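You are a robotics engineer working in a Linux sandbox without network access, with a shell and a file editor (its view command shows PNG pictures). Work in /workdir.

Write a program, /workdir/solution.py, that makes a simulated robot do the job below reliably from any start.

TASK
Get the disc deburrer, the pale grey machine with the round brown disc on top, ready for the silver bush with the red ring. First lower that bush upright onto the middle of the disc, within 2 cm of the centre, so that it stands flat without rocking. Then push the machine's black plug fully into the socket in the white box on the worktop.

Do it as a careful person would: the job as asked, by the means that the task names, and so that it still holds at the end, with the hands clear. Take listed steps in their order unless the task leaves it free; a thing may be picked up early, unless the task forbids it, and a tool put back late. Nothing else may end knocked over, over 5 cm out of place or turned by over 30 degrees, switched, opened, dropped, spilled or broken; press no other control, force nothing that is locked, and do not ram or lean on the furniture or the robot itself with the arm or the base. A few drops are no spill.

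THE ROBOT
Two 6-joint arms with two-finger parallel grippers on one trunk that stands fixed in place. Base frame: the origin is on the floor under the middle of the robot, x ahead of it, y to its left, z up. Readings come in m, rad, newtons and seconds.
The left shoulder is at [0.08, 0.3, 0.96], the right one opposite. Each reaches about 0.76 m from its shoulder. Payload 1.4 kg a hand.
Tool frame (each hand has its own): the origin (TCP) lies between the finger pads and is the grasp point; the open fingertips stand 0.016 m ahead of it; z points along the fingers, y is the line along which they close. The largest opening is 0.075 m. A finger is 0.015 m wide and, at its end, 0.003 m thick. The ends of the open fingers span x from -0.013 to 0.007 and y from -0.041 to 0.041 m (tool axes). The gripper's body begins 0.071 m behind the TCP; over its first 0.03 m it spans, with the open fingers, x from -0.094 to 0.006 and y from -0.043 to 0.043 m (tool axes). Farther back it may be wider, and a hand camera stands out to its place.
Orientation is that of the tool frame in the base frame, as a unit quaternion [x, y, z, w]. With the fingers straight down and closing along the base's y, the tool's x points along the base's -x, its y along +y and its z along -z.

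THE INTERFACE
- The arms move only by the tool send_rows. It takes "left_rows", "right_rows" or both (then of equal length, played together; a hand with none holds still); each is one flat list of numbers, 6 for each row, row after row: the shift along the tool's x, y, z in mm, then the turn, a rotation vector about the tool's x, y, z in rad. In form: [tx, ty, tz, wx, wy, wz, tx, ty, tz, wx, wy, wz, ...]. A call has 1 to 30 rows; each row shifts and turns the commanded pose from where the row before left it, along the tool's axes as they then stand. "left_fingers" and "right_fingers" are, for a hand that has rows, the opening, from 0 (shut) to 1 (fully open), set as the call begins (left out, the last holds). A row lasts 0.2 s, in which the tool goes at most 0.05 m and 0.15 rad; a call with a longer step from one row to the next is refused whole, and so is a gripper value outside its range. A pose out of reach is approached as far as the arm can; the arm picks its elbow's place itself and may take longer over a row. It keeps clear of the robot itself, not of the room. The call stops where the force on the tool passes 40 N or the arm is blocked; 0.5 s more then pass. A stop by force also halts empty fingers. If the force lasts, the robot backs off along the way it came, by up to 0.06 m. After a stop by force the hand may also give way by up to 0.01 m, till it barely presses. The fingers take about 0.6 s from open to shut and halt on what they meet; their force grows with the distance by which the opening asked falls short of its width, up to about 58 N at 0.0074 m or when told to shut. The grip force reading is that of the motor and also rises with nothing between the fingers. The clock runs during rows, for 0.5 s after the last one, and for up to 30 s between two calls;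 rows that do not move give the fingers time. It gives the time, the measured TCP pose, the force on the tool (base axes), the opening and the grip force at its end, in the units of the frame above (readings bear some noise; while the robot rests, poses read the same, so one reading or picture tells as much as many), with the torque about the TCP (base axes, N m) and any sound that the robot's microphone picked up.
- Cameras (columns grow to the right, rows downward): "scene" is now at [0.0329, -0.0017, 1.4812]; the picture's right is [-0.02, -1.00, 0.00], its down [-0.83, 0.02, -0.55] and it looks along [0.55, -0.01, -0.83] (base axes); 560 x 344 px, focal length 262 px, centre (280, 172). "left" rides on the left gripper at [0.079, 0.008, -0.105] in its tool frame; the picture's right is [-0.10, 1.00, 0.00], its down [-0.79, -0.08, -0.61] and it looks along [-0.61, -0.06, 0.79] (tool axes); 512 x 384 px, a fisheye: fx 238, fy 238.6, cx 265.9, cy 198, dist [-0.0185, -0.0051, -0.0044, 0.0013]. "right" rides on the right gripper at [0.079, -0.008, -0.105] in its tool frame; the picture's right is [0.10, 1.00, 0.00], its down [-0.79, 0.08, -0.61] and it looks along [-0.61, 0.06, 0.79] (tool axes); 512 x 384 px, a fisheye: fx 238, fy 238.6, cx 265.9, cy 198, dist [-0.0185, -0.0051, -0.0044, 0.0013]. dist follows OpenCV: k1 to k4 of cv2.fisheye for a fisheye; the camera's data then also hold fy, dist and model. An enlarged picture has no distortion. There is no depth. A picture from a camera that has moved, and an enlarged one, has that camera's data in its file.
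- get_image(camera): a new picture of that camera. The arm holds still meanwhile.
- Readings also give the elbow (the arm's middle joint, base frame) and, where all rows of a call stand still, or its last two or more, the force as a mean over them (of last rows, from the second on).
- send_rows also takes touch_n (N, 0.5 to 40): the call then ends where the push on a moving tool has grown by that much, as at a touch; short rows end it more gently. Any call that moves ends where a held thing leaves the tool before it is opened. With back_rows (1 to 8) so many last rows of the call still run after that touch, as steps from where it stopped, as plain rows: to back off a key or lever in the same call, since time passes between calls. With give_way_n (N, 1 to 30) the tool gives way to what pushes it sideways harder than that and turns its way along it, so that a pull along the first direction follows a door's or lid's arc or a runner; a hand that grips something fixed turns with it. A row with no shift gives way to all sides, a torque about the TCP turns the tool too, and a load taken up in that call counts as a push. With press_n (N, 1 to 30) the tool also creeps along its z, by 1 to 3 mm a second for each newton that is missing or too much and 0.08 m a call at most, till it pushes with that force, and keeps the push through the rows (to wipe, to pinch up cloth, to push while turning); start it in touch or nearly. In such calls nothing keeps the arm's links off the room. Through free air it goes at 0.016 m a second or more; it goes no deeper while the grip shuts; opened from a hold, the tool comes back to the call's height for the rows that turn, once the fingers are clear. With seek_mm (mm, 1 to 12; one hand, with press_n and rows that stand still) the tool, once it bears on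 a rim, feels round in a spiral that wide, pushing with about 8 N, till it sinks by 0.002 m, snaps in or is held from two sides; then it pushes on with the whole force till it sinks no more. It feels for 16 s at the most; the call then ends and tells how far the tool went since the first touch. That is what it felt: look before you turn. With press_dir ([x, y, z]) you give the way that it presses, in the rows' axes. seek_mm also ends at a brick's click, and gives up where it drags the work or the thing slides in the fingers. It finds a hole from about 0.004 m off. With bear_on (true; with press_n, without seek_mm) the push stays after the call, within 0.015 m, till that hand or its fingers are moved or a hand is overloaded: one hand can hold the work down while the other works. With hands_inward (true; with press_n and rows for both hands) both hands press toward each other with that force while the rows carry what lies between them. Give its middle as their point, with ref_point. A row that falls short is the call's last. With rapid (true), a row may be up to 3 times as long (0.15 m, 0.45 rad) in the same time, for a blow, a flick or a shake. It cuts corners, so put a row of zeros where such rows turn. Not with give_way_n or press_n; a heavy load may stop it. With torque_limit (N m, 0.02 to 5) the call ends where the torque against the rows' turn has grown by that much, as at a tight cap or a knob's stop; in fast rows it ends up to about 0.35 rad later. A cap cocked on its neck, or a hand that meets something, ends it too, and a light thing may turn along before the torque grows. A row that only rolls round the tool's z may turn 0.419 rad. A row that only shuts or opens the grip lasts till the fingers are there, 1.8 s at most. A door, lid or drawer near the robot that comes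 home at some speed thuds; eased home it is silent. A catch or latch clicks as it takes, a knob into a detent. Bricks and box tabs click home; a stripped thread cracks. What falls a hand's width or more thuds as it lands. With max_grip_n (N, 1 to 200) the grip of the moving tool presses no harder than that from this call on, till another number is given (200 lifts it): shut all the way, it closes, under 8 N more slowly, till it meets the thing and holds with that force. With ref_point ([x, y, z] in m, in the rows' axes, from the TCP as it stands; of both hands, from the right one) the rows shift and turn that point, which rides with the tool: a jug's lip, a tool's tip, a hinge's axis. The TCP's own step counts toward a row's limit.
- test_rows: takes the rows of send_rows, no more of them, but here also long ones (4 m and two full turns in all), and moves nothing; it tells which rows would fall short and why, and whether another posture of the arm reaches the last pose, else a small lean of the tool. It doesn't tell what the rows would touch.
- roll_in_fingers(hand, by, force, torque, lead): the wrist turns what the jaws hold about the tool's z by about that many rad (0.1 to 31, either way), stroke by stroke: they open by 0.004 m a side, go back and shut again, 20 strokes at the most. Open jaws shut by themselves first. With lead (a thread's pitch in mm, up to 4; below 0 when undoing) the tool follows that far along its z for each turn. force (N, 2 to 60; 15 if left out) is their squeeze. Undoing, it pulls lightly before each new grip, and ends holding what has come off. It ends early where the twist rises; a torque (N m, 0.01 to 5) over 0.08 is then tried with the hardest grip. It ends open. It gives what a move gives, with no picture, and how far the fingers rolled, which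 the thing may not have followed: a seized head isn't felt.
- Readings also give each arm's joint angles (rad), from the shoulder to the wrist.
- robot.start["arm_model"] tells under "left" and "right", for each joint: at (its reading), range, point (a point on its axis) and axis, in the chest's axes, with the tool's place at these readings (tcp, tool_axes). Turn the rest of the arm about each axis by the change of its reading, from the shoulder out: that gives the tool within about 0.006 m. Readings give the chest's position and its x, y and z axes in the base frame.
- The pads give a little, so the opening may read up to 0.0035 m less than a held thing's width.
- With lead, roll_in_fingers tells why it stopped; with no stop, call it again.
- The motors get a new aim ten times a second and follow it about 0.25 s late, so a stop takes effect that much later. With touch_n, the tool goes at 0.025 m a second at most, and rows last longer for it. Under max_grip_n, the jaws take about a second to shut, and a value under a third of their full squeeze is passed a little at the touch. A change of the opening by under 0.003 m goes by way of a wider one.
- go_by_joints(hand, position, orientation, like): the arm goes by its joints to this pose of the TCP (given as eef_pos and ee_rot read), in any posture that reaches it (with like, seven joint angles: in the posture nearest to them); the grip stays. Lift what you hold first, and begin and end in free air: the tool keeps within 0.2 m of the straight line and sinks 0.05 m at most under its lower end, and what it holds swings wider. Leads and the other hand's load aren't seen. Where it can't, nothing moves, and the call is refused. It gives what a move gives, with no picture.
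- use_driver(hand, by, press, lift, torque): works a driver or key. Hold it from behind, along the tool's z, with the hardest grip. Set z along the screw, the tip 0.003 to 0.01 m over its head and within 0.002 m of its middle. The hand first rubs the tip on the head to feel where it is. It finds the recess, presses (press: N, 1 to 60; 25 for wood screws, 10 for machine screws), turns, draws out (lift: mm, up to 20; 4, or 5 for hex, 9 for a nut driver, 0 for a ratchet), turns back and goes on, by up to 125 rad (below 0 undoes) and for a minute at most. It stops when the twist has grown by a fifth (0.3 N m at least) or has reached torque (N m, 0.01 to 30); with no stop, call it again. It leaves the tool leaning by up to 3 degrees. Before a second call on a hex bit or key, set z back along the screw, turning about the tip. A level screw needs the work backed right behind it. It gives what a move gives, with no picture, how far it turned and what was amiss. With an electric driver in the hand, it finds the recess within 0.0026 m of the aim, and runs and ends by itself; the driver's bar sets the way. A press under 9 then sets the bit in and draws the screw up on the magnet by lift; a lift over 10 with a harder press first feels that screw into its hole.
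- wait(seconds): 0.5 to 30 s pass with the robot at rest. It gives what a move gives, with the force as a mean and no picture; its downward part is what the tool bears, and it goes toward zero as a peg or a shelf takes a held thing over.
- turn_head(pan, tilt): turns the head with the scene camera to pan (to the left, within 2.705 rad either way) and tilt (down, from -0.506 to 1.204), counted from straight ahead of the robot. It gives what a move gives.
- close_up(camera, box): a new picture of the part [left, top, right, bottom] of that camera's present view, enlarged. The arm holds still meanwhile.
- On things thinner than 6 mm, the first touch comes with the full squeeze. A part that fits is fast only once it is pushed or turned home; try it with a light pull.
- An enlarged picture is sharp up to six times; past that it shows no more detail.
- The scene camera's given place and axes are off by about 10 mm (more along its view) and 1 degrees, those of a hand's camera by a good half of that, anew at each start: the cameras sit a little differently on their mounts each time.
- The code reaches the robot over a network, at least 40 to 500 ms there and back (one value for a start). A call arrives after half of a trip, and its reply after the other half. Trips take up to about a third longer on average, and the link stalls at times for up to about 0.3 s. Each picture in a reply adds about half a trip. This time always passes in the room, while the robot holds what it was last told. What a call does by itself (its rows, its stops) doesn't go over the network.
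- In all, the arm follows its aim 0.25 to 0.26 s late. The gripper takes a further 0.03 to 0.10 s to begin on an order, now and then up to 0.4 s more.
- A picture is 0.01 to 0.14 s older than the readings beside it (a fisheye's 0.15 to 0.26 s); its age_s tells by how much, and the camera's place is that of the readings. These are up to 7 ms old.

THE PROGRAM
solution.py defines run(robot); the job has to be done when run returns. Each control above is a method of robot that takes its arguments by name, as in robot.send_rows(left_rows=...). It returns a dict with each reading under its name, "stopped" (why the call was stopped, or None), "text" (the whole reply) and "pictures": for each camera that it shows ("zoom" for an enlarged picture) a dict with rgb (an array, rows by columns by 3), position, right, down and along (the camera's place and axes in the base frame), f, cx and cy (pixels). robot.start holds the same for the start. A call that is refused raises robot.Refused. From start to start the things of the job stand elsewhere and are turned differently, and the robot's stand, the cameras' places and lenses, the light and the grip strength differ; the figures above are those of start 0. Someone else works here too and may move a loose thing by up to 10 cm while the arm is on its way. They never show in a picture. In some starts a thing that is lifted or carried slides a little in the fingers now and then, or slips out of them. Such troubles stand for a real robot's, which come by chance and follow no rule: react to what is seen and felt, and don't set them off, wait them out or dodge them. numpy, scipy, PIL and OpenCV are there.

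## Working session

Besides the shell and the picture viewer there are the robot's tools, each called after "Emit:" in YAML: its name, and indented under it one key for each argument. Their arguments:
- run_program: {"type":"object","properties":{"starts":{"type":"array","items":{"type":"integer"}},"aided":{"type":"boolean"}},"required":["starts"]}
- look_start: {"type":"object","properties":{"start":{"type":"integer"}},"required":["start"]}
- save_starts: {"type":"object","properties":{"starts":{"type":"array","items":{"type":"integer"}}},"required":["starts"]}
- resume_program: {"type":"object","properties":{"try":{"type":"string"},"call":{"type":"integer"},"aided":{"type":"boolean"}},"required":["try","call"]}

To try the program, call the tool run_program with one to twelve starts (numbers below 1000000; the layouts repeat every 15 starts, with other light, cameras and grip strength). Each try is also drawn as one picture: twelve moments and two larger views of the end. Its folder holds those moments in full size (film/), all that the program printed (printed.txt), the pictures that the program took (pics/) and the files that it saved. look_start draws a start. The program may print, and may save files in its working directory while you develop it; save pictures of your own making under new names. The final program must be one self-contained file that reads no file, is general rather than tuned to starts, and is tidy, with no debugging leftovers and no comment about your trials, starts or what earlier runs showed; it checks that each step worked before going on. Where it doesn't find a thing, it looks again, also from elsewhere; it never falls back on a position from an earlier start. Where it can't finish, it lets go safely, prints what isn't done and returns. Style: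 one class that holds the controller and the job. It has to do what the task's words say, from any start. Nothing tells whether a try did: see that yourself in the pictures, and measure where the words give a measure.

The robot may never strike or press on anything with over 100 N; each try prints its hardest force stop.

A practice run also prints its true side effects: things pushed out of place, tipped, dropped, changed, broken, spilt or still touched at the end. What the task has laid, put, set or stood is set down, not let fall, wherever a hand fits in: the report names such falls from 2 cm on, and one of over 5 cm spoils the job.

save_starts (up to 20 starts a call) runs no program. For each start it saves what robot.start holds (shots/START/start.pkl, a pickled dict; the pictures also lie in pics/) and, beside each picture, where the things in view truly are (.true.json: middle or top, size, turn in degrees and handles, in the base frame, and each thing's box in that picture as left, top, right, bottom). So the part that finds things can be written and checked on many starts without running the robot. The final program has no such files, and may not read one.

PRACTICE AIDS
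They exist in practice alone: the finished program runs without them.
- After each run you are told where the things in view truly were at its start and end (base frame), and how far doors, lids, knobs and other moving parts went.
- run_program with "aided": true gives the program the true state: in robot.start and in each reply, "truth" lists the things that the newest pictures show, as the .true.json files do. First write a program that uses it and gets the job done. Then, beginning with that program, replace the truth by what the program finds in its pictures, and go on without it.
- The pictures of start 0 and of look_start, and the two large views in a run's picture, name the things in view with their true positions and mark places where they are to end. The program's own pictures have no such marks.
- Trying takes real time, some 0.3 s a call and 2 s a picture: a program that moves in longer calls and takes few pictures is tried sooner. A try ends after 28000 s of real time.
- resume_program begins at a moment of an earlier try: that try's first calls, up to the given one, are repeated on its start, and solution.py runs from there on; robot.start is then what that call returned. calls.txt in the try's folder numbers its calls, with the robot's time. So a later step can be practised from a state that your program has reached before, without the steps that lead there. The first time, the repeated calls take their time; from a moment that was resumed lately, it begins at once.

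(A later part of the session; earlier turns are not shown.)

```bash
cd /workdir/dev; ls; wc -l p*.py devtail.py ../solution.py; cat sm.sh mk.sh exp5.py
```

```text
all.png
base.py
bench.pkl
bench.py
bench_out.pkl
data.py
devtail.py
dv.py
ed.py
exp1.py
exp10.py
exp11.py
exp12.py
exp13.py
exp14.py
exp2.py
exp3.py
exp4.py
exp5.py
exp6.py
exp7.py
exp8.py
exp9.py
geo.py
ident.py
kin.py
mk.sh
old
ov.py
p1.py
p2.py
p3.py
p4.py
p5.py
p6.py
plugs.pkl
reach.py
show.py
sm.sh
t.png
t2.png
t_all.py
t_b.py
t_bush.py
t_col.py
t_dbg.py
t_gen.py
t_ik.py
t_lay.py
t_mach.py
t_model.py
t_plan.py
t_plug.py
t_plug2.py
t_plug3.py
t_reach.py
t_reach_b.py
t_seam.py
t_site.py
t_sock.py
t_sock2.py
t_sock3.py
t_stick.py
t_tip.py
t_v.py
t_x.py
tile.py
vis.py
z0.png
   243 p1.py
   236 p2.py
   121 p3.py
   247 p4.py
   116 p5.py
   292 p6.py
    91 devtail.py
  1349 ../solution.py
  2695 total
#!/bin/bash
# sm.sh RUN [starts] : loud lines
r=$1; shift; for d in $(if [ $# = 0 ]; then ls -dv /workdir/runs/${r}_start*; else for s in "$@"; do echo /workdir/runs/${r}_start$s; done; fi); do echo "== $(basename $d)"; grep '^\*' $d/lines.txt | sed -E 's/^\* *//; s/ +/ /g; s/\[ /[/g; s/\.0 / /g; s/\. / /g; s/\.\]/]/g; s/stopped in row [0-9]+ \([a-z]+ hand\): //; s/SEND //; s/TRUE/T/; s/^([0-9]+) [0-9.]+ /\1 /; s/ gap .* cost/ cost/; s/ \(hand on something outside\); the c//' | cut -c1-${W:-125}; done
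#!/bin/bash
# usage: mk.sh < "def main(job)" : dev build
cd /workdir/dev; cat p1.py p2.py p3.py p4.py $(ls p5.py p6.py 2>/dev/null) devtail.py - > /workdir/solution.py; python3 -m py_compile /workdir/solution.py
PLUG_TRIES=4
def main(job):
    job.work()
```

```bash
cd /workdir/dev; cat p1.py p2.py
```

```text
"""Stand the red-ringed bush on the deburrer's disc, then push the deburrer's plug into its socket."""
import itertools

import cv2
import numpy as np
from numpy.linalg import inv, norm
from scipy.spatial.transform import Rotation

X, Y, Z = np.eye(3)
DARK, BRIGHT, EITHER, LINE, RED = 1, -1, 0, 2, 3    # what an outline's inside is like; LINE is a thin dark line
NOTHING = dict(pose=None, score=0.0, shown=0.0, length=0.0)


# ---------------------------------------------------------------- geometry (poses are 4 x 4; all of it broadcasts)

def unit(v):
    return v / (norm(v, axis=-1, keepdims=True) + 1e-12)


def turn(vector):
    return Rotation.from_rotvec(np.reshape(vector, (-1, 3))).as_matrix().reshape(np.shape(vector)[:-1] + (3, 3))


def about(axis, degrees):
    return turn(np.multiply.outer(np.radians(degrees), axis))


def pose(place, R=np.eye(3)):
    P = np.zeros(np.broadcast_shapes(np.shape(place)[:-1], R.shape[:-2]) + (4, 4))
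    P[..., :3, :3], P[..., :3, 3], P[..., 3, 3] = R, place, 1
    return P


def at(P):
    return P[..., :3, 3]


def axes(P):
    return P[..., :3, :3]


def apply(P, points):
    return points @ axes(P).swapaxes(-1, -2) + (at(P) if np.ndim(points) == 1 else at(P)[..., None, :])


def moved(P, shift, angle=np.zeros(3)):
    """P shifted, and turned about its own origin, both in base axes."""
    return pose(at(P) + shift, turn(angle) @ axes(P))


def twist(A, B):
    """The shift and the turn that take pose A to pose B."""
    R = axes(B) @ axes(A).swapaxes(-1, -2)
    angle = Rotation.from_matrix(R.reshape(-1, 3, 3)).as_rotvec().reshape(R.shape[:-1])
    return np.concatenate([at(B) - at(A), angle], -1)


def grid(*ranges):
    return np.stack(np.meshgrid(*ranges, indexing="ij"), -1).reshape(-1, len(ranges))


def shades(box, eye, points):
    """Whether a box (pose, half sizes) lies between the eye and the points."""
    eye, points = apply(inv(box[0]), eye[..., None, :]), apply(inv(box[0]), points)
    a, b = [(side * np.array(box[1]) - eye) / (points - eye + 1e-12) for side in (-1, 1)]
    near, far = np.minimum(a, b).max(-1), np.maximum(a, b).min(-1)
    return (near < far) & (near < 1) & (far > 0)


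def distance(box, points):
    """Signed distance of points from a box."""
    d = np.abs(apply(inv(box[0]), points)) - box[1]
    return norm(np.maximum(d, 0), axis=-1) + np.minimum(d.max(-1), 0)


def spread(shift, degrees):
    """Standard deviations of a pose."""
    return np.r_[np.broadcast_to(shift, 3), np.radians(np.broadcast_to(degrees, 3))]


# ---------------------------------------------------------------- pictures

def camera(picture):
    rgb = cv2.GaussianBlur(picture["rgb"].astype(np.float32), (0, 0), 0.9)
    R = Rotation.from_matrix(np.array([picture[k] for k in ("right", "down", "along")]).T).as_matrix()
    return dict(pose=pose(picture["position"], R), f=picture["f"], centre=np.array([picture["cx"], picture["cy"]]),
                size=np.array(rgb.shape[1::-1]), rgb=rgb, grey=rgb.mean(2) + 12, screens=[],
                red=(rgb[..., 0] - rgb[..., 1:].max(2)) / (rgb[..., 0] + 25))


def project(cam, points):
    d = (points - at(cam["pose"])) @ axes(cam["pose"])
    return cam["centre"] + cam["f"] * d[..., :2] / np.maximum(d[..., 2:], 1e-3)


def ray(cam, uv):
    d = (uv - cam["centre"]) / cam["f"]
    return unit(np.concatenate([d, np.ones_like(d[..., :1])], -1)) @ axes(cam["pose"]).T


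def on_level(cam, uv, z):
    d = ray(cam, uv)
    return at(cam["pose"]) + d * (z - cam["pose"][2, 3]) / d[..., 2:]


def scale(cam, point):
    """Pixels to the metre at a point."""
    return cam["f"] / np.maximum((point - at(cam["pose"])) @ cam["pose"][:3, 2], 1e-3)


def within(cam, uv, margin=3):
    return ((uv > margin) & (uv < cam["size"] - 1 - margin)).all(-1)


def sample(image, uv):
    spots = np.resize(uv.astype(np.float32), (uv.size // 1024 + 1, 512, 2))
    values = cv2.remap(image, spots, None, cv2.INTER_LINEAR, borderMode=cv2.BORDER_REPLICATE)
    return values.reshape((-1,) + image.shape[2:])[:uv.size // 2].reshape(uv.shape[:-1] + image.shape[2:])


# ---------------------------------------------------------------- outlines
# An outline has one row for each point: place, tangent, outward direction, kind and weight, in the thing's frame.

def outline(points, tangent, outward, kind, weight=1.0):
    parts = [np.broadcast_to(v, points.shape) for v in (points, tangent, outward)]
    return np.concatenate(parts + [np.broadcast_to(v, points.shape[:-1])[..., None] for v in (kind, weight)], -1)


def joined(*parts):
    lead = np.broadcast_shapes(*[p.shape[:-2] for p in parts])
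    return np.concatenate([np.broadcast_to(p, lead + p.shape[-2:]) for p in parts], -2)


def circle(centre, radius, n, kind, axis=Z):
    out = about(axis, np.arange(n) * 360 / n) @ X
    return outline(centre + radius * out, np.cross(axis, out), out, kind)


def rod(eye, start, end, radius, n, kind):
    """The two flanks of a cylinder."""
    along = unit(end - start)
    side = unit(np.cross(along, start - eye))[..., None, :]
    return joined(*[outline(np.linspace(start, end, n) + radius * out, along, out, kind) for out in (side, -side)])


def block(eye, centre, half, radius, n, kind):
    """The silhouette of a box with rounded edges."""
    inner, parts = np.array(half) - radius, []
    for k, sa, sb in itertools.product(range(3), (1, -1), (1, -1)):
        e, a, b = np.roll(np.eye(3), -k, 0) * [[1], [sa], [sb]]
        middle, count = centre + inner * (a + b), max(2, round(n * inner[k] / inner.max()))
        flanks = rod(eye, middle - inner * e, middle + inner * e, radius, count, kind)
        flanks = np.where((flanks[..., :1, 6:9] @ (a + b) > 0)[..., None], flanks[..., :count, :], flanks[..., count:, :])
        flanks[..., 10] = (flanks[..., 6:9] @ a >= 0) & (flanks[..., 6:9] @ b >= 0)
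        parts.append(flanks)
    return joined(*parts)


def seen_as(cam, shape, P):
    """A thing's outline at pose P: points, pixels, pixel normals, their change with a shift, kinds and weights."""
    eye = at(cam["pose"])
    rows = shape(apply(inv(P), eye))
    points, R = apply(P, rows[..., :3]), axes(P).swapaxes(-1, -2)
    plane = np.cross(rows[..., 3:6] @ R, points - eye)
    plane *= np.sign((plane * (rows[..., 6:9] @ R)).sum(-1, keepdims=True) + 1e-15)
    normal = plane @ cam["pose"][:3, :2]
    gain = plane / (norm(normal, axis=-1, keepdims=True) + 1e-12) * scale(cam, points)[..., None]
    uv = project(cam, points)
    shown = within(cam, uv)
    for box in cam["screens"]:
        shown &= ~shades((box[0], np.add(box[1], 0.0015)), eye, points)
    weight = rows[..., 10] * norm(plane, axis=-1) / norm(points - eye, axis=-1)
    return points, uv, unit(normal), gain, rows[..., 9], weight * shown, weight


def nearest_edges(cam, uv, normal, kind, reach, width, weak=0.015):
    """For each point, the way along its normal to the best edge of its kind, and that edge's strength (0 to 1)."""
    s = np.arange(-2 * (reach + width + 1), 2 * (reach + width + 1) + 1) / 2
    spots = uv[:, None] + s[:, None] * normal[:, None]
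    side = 1.5 * normal[:, None, ::-1] * (1, -1)
    grey, red = [sum(sample(cam[key], spots + k * side) for k in (-1, 0, 1)) / 3 for key in ("grey", "red")]
    level = np.where(kind[:, None] == RED, -red, grey / grey.mean(1, keepdims=True))
    slope = np.roll(level, -2, 1) - np.roll(level, 2, 1)
    left, right = np.roll(level, 2 * width, 1), np.roll(level, -2 * width, 1)
    dip = 1.5 * (np.minimum(left, right) - level)
    r = np.select([kind[:, None] == LINE, kind[:, None] == EITHER], [dip, np.abs(slope)], np.sign(kind)[:, None] * slope)
    before, after = np.roll(r, 1, 1), np.roll(r, -1, 1)
    peak = (r >= before) & (r > after) & (r > weak) & (np.abs(s) <= reach)
    merit = peak * r / (np.abs(r) + 4 * weak) * np.exp(-(s / reach) ** 2)
    best = np.arange(len(uv)), merit.argmax(1)
    a, b, c = before[best], r[best], after[best]
    way = s[best[1]] + np.clip(0.25 * (a - c) / np.minimum(a - 2 * b + c, -1e-9), -0.25, 0.25)
    return way, peak[best] * b / (np.abs(b) + 2 * weak)


def fit(cam, shape, P, sigma, reach=0.005, prior=None, swell=0.00005):
    """Draw an outline onto the picture's edges, from pose P on, held to the prior pose by the deviations sigma.
    Light and blur may make the whole outline swell or shrink by about so much."""
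    prior, hold = P if prior is None else prior, np.diag(np.full(7, swell ** -2.0))
    hold[:6, :6] = np.diag(sigma ** -2.0) if sigma.ndim == 1 else inv(sigma @ sigma.T)
    pixels, swollen = scale(cam, at(P)), 0.0
    for span in np.ceil(np.geomspace(max(2, reach * pixels), 2, 7)).astype(int):
        points, uv, normal, gain, kind, weight, whole = seen_as(cam, shape, P)
        use, outer = weight > 0, pixels * np.isin(kind, (EITHER, DARK))[:, None]
        if use.sum() < 8:
            return NOTHING
        uv = uv + swollen * outer * normal
        way, strength = nearest_edges(cam, uv[use], normal[use], kind[use], span, max(2, round(0.0007 * pixels)))
        J, x = np.hstack([gain, np.cross(points - at(P), gain), outer])[use], np.zeros(7)
        for width in np.geomspace(span, max(0.8, span / 5), 6):
            w = weight[use] * strength / (1 + ((way - J @ x) / width) ** 2) ** 2 / max(1, span / 3) ** 2 / 2
            info = J.T @ (w[:, None] * J)
            x = np.linalg.solve(info + hold, J.T @ (w * way) + hold @ np.r_[twist(P, prior), -swollen])
        P, swollen = moved(P, x[:3], x[3:6]), swollen + x[6]
    met = strength * np.exp(-((way - J @ x) / max(1.5, 0.0005 * pixels)) ** 2)
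    return dict(pose=P, score=np.average(met, weights=weight[use]), shown=weight.sum() / whole.sum(),
                length=weight.sum(), info=info[:6, :6], swollen=swollen)


def merit(found):
    return (found["score"] - G['b1']) * found["length"]


def likeliest(cam, shape, poses, count, blur=0.0009, boost=1):
    """Of many poses, some unlike ones whose outlines run best along the picture's edges."""
    pixels = np.median(scale(cam, at(poses)))
    soft = cv2.GaussianBlur(np.log(cam["grey"]), (0, 0), blur * pixels)
    slopes = np.dstack(np.gradient(soft)[::-1]) * blur * pixels
    scores = []
    for part in np.array_split(poses, len(poses) // 2000 + 1):
        _, uv, normal, _, kind, weight, _ = seen_as(cam, shape, part)
        slope = sample(slopes, uv)
        size = norm(slope, axis=-1)
        cosine = (slope * normal).sum(-1) / (size + 1e-9)
        met = np.where((np.abs(kind) == 1) & (kind * cosine < 0), 0, cosine ** 8) * size / (size + 0.04)
        scores.append(((met - G['b2']) * weight).sum(-1))
    left, chosen = poses[np.argsort(-np.concatenate(scores) * boost)[:2000]], []
    while len(left) and len(chosen) < count:
        chosen.append(left[0])
        away = twist(left[0], left)
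        along = away[:, :3] @ unit(at(left[0]) - at(cam["pose"]))
        left = left[(norm(away / spread(G['nm'], 18), axis=1) ** 2 - 0.9 * (along / G['nm']) ** 2) > 1]
    return chosen


# ---------------------------------------------------------------- the things (sizes in m)
G = dict(tp=0.12, nm=0.0035, cnt=6, pp=0.5, pol=-2, gra=0.2, gw=0.5, ab=0.0, cw=0.6, fs=2, swell=0.0004, fa=2, seam=-0.0085, pin=0.0024, pw=1.0, b1=0.35, b2=0.1, sw=1.0, e1=0.2, e2=0.3, e3=1, px=0.0177, py=0.0197, pz=0.012, pr=0.0056, ta=0.5, sr=0.0053, sl=0.033, sz=0.0018, s0=0.022,
         dr=0.058, hx=0.0067, gr=0.0643, gz=-0.006, gb=-0.011, mx=0.0795, my=0.0847, mt=-0.0112, mr=0.012, mc=0.0,
         bn=0.013, bb=0.0175, bh=0.057, bs=0.032, bo=0.00465, r0=0.0446, r1=0.0495, bt=0.0127)
PINS = 0.0312   # from the middle of the plug's body to the tips of its pins
GRIP = 0.006 * Z    # where the fingers hold the plug, in the tool frame
CORD_ROOT = np.array([0.058, -0.085, -0.076])   # where the cord leaves the machine
CORD = 0.125    # how far the plug's end of the cord may go from there
BUSH_WEIGHT = 4.3
NECK = 0.051    # where the bush is held, above its foot


def blobs(mask):
    """The pixels of each connected patch, the largest first."""
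    count, labels, stats, _ = cv2.connectedComponentsWithStats(mask.astype(np.uint8))
    for k in sorted(range(1, count), key=lambda k: -stats[k, 4])[:8]:
        yield np.argwhere(labels == k)[:, ::-1].astype(float)


def facing(rows, eye):
    """Of a circle round an upright cylinder, the half toward the eye."""
    front = ((eye[..., None, :] - rows[..., :3]) * rows[..., 6:9]).sum(-1) > 0.25 * norm(eye[..., None, :2], axis=-1)
    return outline(rows[..., :3] + 0 * eye[..., None, :], rows[..., 3:6], rows[..., 6:9], rows[..., 9], front * rows[..., 10])


def machine_outline(eye):
    """Origin: the middle of the disc's top."""
    case = block(eye, (G['mt'] - 0.04) * Z + G['mc'] * X, (G['mx'], G['my'], 0.04), G['mr'], 30, EITHER)
    case[..., 10] *= (case[..., 2] > -0.075) & ~shades((pose(-0.006 * Z), (0.064, 0.064, 0.006)), eye, case[..., :3])
    return joined(case, circle(0 * Z, G['dr'], 48, EITHER), circle(0 * Z, G['hx'], 12, BRIGHT),
                  facing(circle(G['gb'] * Z, G['gr'], 64, DARK), eye))


def find_discs(cam):
    """Where the middle of a round, level, brown disc may be."""
    r, g, b = np.moveaxis(cam["rgb"] / np.percentile(cam["rgb"], 90, (0, 1)), 2, 0)
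    brown = (r - b > 0.13 * (r + 0.1)) & (g > 0.53 * r) & (g > 0.93 * b) & (r < 0.85)
    for pixels in blobs(cv2.morphologyEx(brown.astype(np.uint8), cv2.MORPH_OPEN, np.ones((3, 3)))):
        rim = cv2.convexHull(pixels.astype(np.float32))[:, 0]
        if len(rim) > 7 and (ray(cam, rim)[:, 2] < -0.1).all():
            eye = at(cam["pose"])
            flat = on_level(cam, rim, eye[2] - 1)[:, :2].astype(np.float32)
            middle, radius = cv2.minEnclosingCircle(flat)
            if cv2.contourArea(flat) > 0.75 * np.pi * radius ** 2:
                place = eye + (np.r_[middle, eye[2] - 1] - eye) * G['dr'] / radius
                if 0.6 < place[2] < 1.25:
                    yield place


def find_machine(cam, expected, sigma, span=0.04):
    """The machine, from the white nut in the middle of its disc, within span of where it is expected."""
    pixels, eye = scale(cam, at(expected)), at(cam["pose"])
    brown = (cam["rgb"][..., 0] - cam["rgb"][..., 2]) / (cam["rgb"][..., 0] + 25)
    nut = cv2.GaussianBlur(brown, (0, 0), 0.012 * pixels) - cv2.GaussianBlur(brown, (0, 0), 0.002 * pixels)
    nut *= cv2.GaussianBlur(cam["grey"], (0, 0), 0.002 * pixels) > cv2.GaussianBlur(cam["grey"], (0, 0), 0.012 * pixels)
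    spots = peaks(nut, 0.01 * pixels, 0.03)
    spots = spots[norm(spots - project(cam, at(expected)), axis=1) < span * pixels][:4]
    places = eye + ray(cam, spots)[:, None] * (norm(at(expected) - eye) + np.linspace(-span, span, 9))[:, None]
    tilts = about(cam["pose"][:3, 0], np.array([-1.5, -0.75, 0, 0.75, 1.5]) * np.degrees(sigma[3]))
    turns = about(Z, np.array([-1.5, -0.75, 0, 0.75, 1.5]) * np.degrees(sigma[5]))
    poses = pose(places.reshape(-1, 1, 1, 3), tilts[:, None] @ turns @ axes(expected)).reshape(-1, 4, 4)
    guesses = [expected] + (likeliest(cam, machine_outline, poses, 4, 0.002) if len(poses) else [])
    return max((fit(cam, machine_outline, P, sigma, 0.006, expected) for P in guesses), key=merit)


def peaks(image, apart, least):
    """The pixels where an image has a local maximum, the highest first."""
    spots = np.argwhere((image == cv2.dilate(image, np.ones((int(apart) | 1,) * 2))) & (image > least))
    return spots[np.argsort(-image[tuple(spots.T)]), ::-1].astype(float)


def socket_outline(eye):
    """Origin: the middle of the plate's top; the holes lie along y."""
    rim = block(eye, -0.005 * Z, (0.042, 0.042, 0.005), 0.003, 24, EITHER)
    rim[..., 10] *= (rim[..., 2] > -0.004) & (np.abs(rim[..., 5]) < 0.5)
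    holes = [circle(side * 0.0095 * Y, 0.0028, 16, DARK) for side in (1, -1)]
    seams = [outline(out * 0.042 + np.linspace(-0.034, 0.034, 16)[:, None] * along + G['seam'] * Z + 0 * eye[..., None, :], along,
                     -Z, LINE, (eye @ out - 0.042 > 0.6 * eye[..., 2])[..., None]) for out, along in ((-X, Y), (Y, X), (-Y, X))]
    return joined(rim, circle(0 * Z, 0.02485, 48, LINE), *holes, *seams)


def find_socket(cam, expected, sigma, span=0.05):
    """The socket, from a pair of dark spots on a light ground, within span of where it is expected."""
    pixels, eye, grey = scale(cam, at(expected)), at(cam["pose"]), np.log(cam["grey"])
    disc = cv2.getStructuringElement(cv2.MORPH_ELLIPSE, (int(0.011 * pixels) | 1,) * 2)
    ground = cv2.morphologyEx(grey, cv2.MORPH_CLOSE, disc)
    dark = cv2.GaussianBlur(ground - grey, (0, 0), 0.001 * pixels) * (ground > np.percentile(grey, 98) - 0.6)
    spots = peaks(dark, 0.005 * pixels, 0.03)
    spots = spots[norm(spots - project(cam, at(expected)), axis=1) < (span + 0.01) * pixels][:150]
    rays, poses = ray(cam, spots), []
    for tilt in about(cam["pose"][:3, 0], np.array([-1.5, -0.75, 0, 0.75, 1.5]) * np.degrees(sigma[3])):
        R = tilt @ axes(expected)
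        flat = rays / np.maximum(-rays @ R[:, 2:], 0.02)
        a, b = np.triu_indices(len(flat), 1)
        line = (flat[a] - flat[b]) @ R
        places = eye + (flat[a] + flat[b]) / 2 * 0.019 / norm(line, axis=1, keepdims=True)
        angles = (np.degrees(np.arctan2(line[:, 1], line[:, 0])) % 180) - 90
        off = places - at(expected)
        near = (norm(off, axis=1) < span) & (np.abs(off[:, 2]) < 0.06) & (np.abs(angles) < 3 * np.degrees(sigma[5]) + 5)
        poses += list(pose(places[near], R @ about(Z, angles[near])))
    offsets = np.arange(-0.012, 0.013, 0.001)
    guesses = likeliest(cam, socket_outline, moved(expected, grid(offsets, offsets) @ cam["pose"][:3, :2].T), 2)
    guesses += likeliest(cam, socket_outline, np.array(poses), 4) if poses else []
    return max((fit(cam, socket_outline, P, sigma, 0.004, expected) for P in guesses), key=merit)


def bush_outline(eye):
    """Origin: the middle of the foot."""
    bands = [facing(circle(h * Z, G['bn'], 32, RED), eye) for h in (G['r0'], G['r1'])]
    bands[0][..., 6:9], bands[1][..., 6:9] = -Z, Z
    top = joined(circle(G['bh'] * Z, G['bo'], 12, DARK), circle(G['bh'] * Z, G['bt'], 24, EITHER))
    top = outline(top[:, :3] + 0 * eye[..., None, :], top[:, 3:6], top[:, 6:9], top[:, 9],
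                  eye[..., 2:] - G['bh'] > 0.15 * norm(eye, axis=-1, keepdims=True))
    return joined(rod(eye, 0.002 * Z, G['bs'] * Z, G['bb'], 12, EITHER), rod(eye, 0.04 * Z, 0.055 * Z, G['bn'], 8, EITHER),
                  facing(circle(0.0005 * Z, G['bb'], 32, EITHER), eye), top, *bands)


def find_bush(cam, poses, sigma):
    """The likeliest of these poses of the bush: red on its ring, and neither above nor below it."""
    toward = apply(inv(poses), at(cam["pose"]))
    around = about(Z, np.degrees(np.arctan2(toward[:, 1:2], toward[:, :1])) + (-45, -20, 0, 20, 45)) @ X * G['bn']
    below, ring, above = [project(cam, apply(poses, around + h * Z)) for h in (0.041, 0.047, 0.053)]
    red = sample(cam["red"], ring)
    band = np.minimum(red - sample(cam["red"], below), red - sample(cam["red"], above)).mean(1) * within(cam, ring).all(1)
    poses = poses[band > max(0.06, 0.5 * band.max())]
    guesses = likeliest(cam, bush_outline, poses, 4) if len(poses) else []
    return max((fit(cam, bush_outline, P, sigma, 0.004) for P in guesses), key=merit, default=NOTHING)


def find_bin(cam, table, R, height=0.09):
    """A box, turned like R, round the largest red thing on the worktop."""
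    for pixels in blobs(cam["red"] > 0.3):
        ends = [on_level(cam, pixels, z) @ R for z in (table, table + height)]
        low, high = np.max([e.min(0) for e in ends], 0)[:2], np.min([e.max(0) for e in ends], 0)[:2]
        if (high - low > 0.05).all():
            return [(pose(np.r_[(R @ np.r_[low + high, 0])[:2] / 2, table + height / 2], R), np.r_[high - low, height] / 2)]
    return []


def plug_body(eye, n=5):
    half = np.array([G['px'], G['py'], G['pz']]); inner = half - G['pr']
    rim, above = block(eye, 0 * Z, half, G['pr'], n, EITHER), (eye[..., 2] - half[2]) / norm(eye, axis=-1)
    rim[..., 9] = DARK * (rim[..., 8] < G['pol'])
    rim[..., 10] *= np.where((rim[..., 8] > 0.7) & (np.abs(above[..., None] - 0.1) < G['gra']), G['gw'], 1)
    parts = [rim]
    for side, along in ((X, Y), (-X, Y), (Y, X), (-Y, X)):
        middle = inner * (side + Z) + G['pr'] * (np.sin(G['ta']) * side + np.cos(G['ta']) * Z)
        shown = ((eye - middle) @ side > 0.25 * norm(eye, axis=-1)) & (above > G['ab'])
        points = np.linspace(middle - inner * along, middle + inner * along, n) + 0 * eye[..., None, :]
        parts.append(outline(points, along, side - Z, BRIGHT, G['cw'] * shown[..., None]))
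    return joined(*parts)


def plug_stub(eye):
    stub = rod(eye, -G['s0'] * Y + G['sz'] * Z, -G['sl'] * Y + G['sz'] * Z, G['sr'], 7, EITHER)
    stub = joined(stub, circle(-G['sl'] * Y + G['sz'] * Z, G['sr'], 12, EITHER, Y) + 0 * eye[..., None, :1])
    stub[..., 10] *= G['sw'] * ~shades((np.eye(4), (G['px'], G['py'], G['pz'])), eye, stub[..., :3])
    return stub


def plug_outline(eye):
    body = plug_body(eye, 16)
    body[..., 10] *= ~shades((pose(-0.028 * Y + G['sz'] * Z), (0.005, 0.009, 0.005)), eye, body[..., :3])
    pins = joined(*[rod(eye, np.array([x, 0, -0.013]), np.array([x, 0, -0.028]), G['pin'], 9, EITHER) for x in (-0.0095, 0.0095)])
    pins[..., 10] *= G['pw'] * ~shades((np.eye(4), (G['px'], G['py'], G['pz'])), eye, pins[..., :3])
    return joined(body, plug_stub(eye), pins)


def leanings(least, most):
    """Turns about level axes, within this range of degrees."""
    steps = np.arange(-105, 106, 15) * (1 + least / 150)
    turns = grid(steps, steps, [0])
    return turn(np.radians(turns[(least <= norm(turns, axis=1)) & (norm(turns, axis=1) <= most)]))


def resting(places, R):
    """Poses of the plug, turned by each R, with its lowest point at each place's height."""
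    ends = np.vstack([grid((-0.0095, 0.0095), [0], [-PINS]), grid((-0.018, 0.018), (-0.02, 0.02), (-0.012, 0.012))])
    R = R.reshape(-1, 3, 3)
    return pose(places[:, None] - (R[:, 2] @ ends.T).min(1)[:, None] * Z, R).reshape(-1, 4, 4)


def plainness(cam, poses, white, stub=False):
    """How far the faces of a plug at these poses would be dark, colourless and even (0 to 1)."""
    eye, half, spots = at(cam["pose"]), np.array([G['px'], G['py'], G['pz']]), grid([1], (-1, 0, 1), (-1, 0, 1))
    toward = unit(((eye - at(poses))[:, None] @ axes(poses))[:, 0])
    faces = np.array([np.roll(spots, k, 1) * (half - 0.006 * (np.arange(3) != k)) for k in range(3)])
    points = apply(poses, (faces * np.sign(toward)[:, None, None]).reshape(-1, 27, 3))
    uv = project(cam, points)
    weight = np.repeat(np.abs(toward) ** G['fa'] / half, 9, 1) * within(cam, uv)
    for box in cam["screens"]:
        weight *= ~shades(box, eye, points)
    if stub:
        weight *= ~shades((poses[0] @ pose(-0.028 * Y + G['sz'] * Z), (0.007, 0.009, 0.007)), eye, points)
    colour = (sample(cam["rgb"], uv).reshape(-1, 3, 9, 3) + 10) / (white + 10)
    level = colour.mean(-1)
    odd = (np.log(level / np.median(level, -1, keepdims=True)) / G['e1']) ** 2 + (np.ptp(colour, axis=-1) / level / G['e2']) ** 2
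    return ((np.exp(-odd) * (level < 0.62)).reshape(-1, 27) * weight).sum(1) / (weight.sum(1) + 1e-9)


def plug_guesses(cam, poses, white, count, turns=(0, 90, 180, 270)):
    """Of many poses of the plug, the few that suit the picture best, each with the cord leaving to several sides."""
    poses = poses[sample(cam["grey"], project(cam, at(poses))) < 0.65 * white.mean()]
    if not len(poses):
        return []
    plain = np.concatenate([plainness(cam, part, white) for part in np.array_split(poses, len(poses) // 5000 + 1)])
    use = plain >= 0.6 * plain.max()
    return [P @ pose(0 * Z, about(Z, k)) for P in likeliest(cam, plug_body, poses[use], count, 0.0011, plain[use]) for k in turns]


def find_plug(cam, guesses, white, sigma, expected, trust):
    """The best fit from these guesses. Nearness to the expected pose counts by trust, and so does little lean from it."""
    fits = []
    for P in guesses + [expected]:
        near = trust and norm(twist(expected, P) / spread(0.016, 40)) < 1
        found = dict(fit(cam, plug_outline, P, sigma, 0.003, expected if near else P, G['swell']), worth=-np.inf)
        if found["score"]:
            change, found["plain"] = twist(expected, found["pose"]), plainness(cam, found["pose"][None], white, True)[0]
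            found["worth"] = (merit(found) * found["plain"] ** G["pp"] - G['tp'] * min(30, tilt(inv(expected) @ found["pose"])) - 130 * change[2]
                              + trust * np.exp(-norm(change / spread(0.012, 25)) ** 2))
        fits.append(found)
    global ALL; ALL = fits
    return max(fits, key=lambda found: found["worth"])


def find_fingertip(cam, tip, direction):
    """The pixel where a dark finger ends, near the tip's expected place."""
    uv, pixels = project(cam, tip), scale(cam, tip)
    along = unit(project(cam, tip + 0.001 * direction) - uv)
    off = norm(np.dstack(np.indices(cam["grey"].shape)[::-1]) - uv, axis=2) / pixels
    dark, light = np.percentile(cam["grey"][off < 0.022], [2, 70])
    for finger in blobs((cam["grey"] < (dark + light) / 2) & (off < 0.04) & (light > 2 * dark)):
        end = finger[finger @ along > (finger @ along).max() - 0.001 * pixels]
        return end.mean(0) + along * ((end @ along).max() - end.mean(0) @ along)
```

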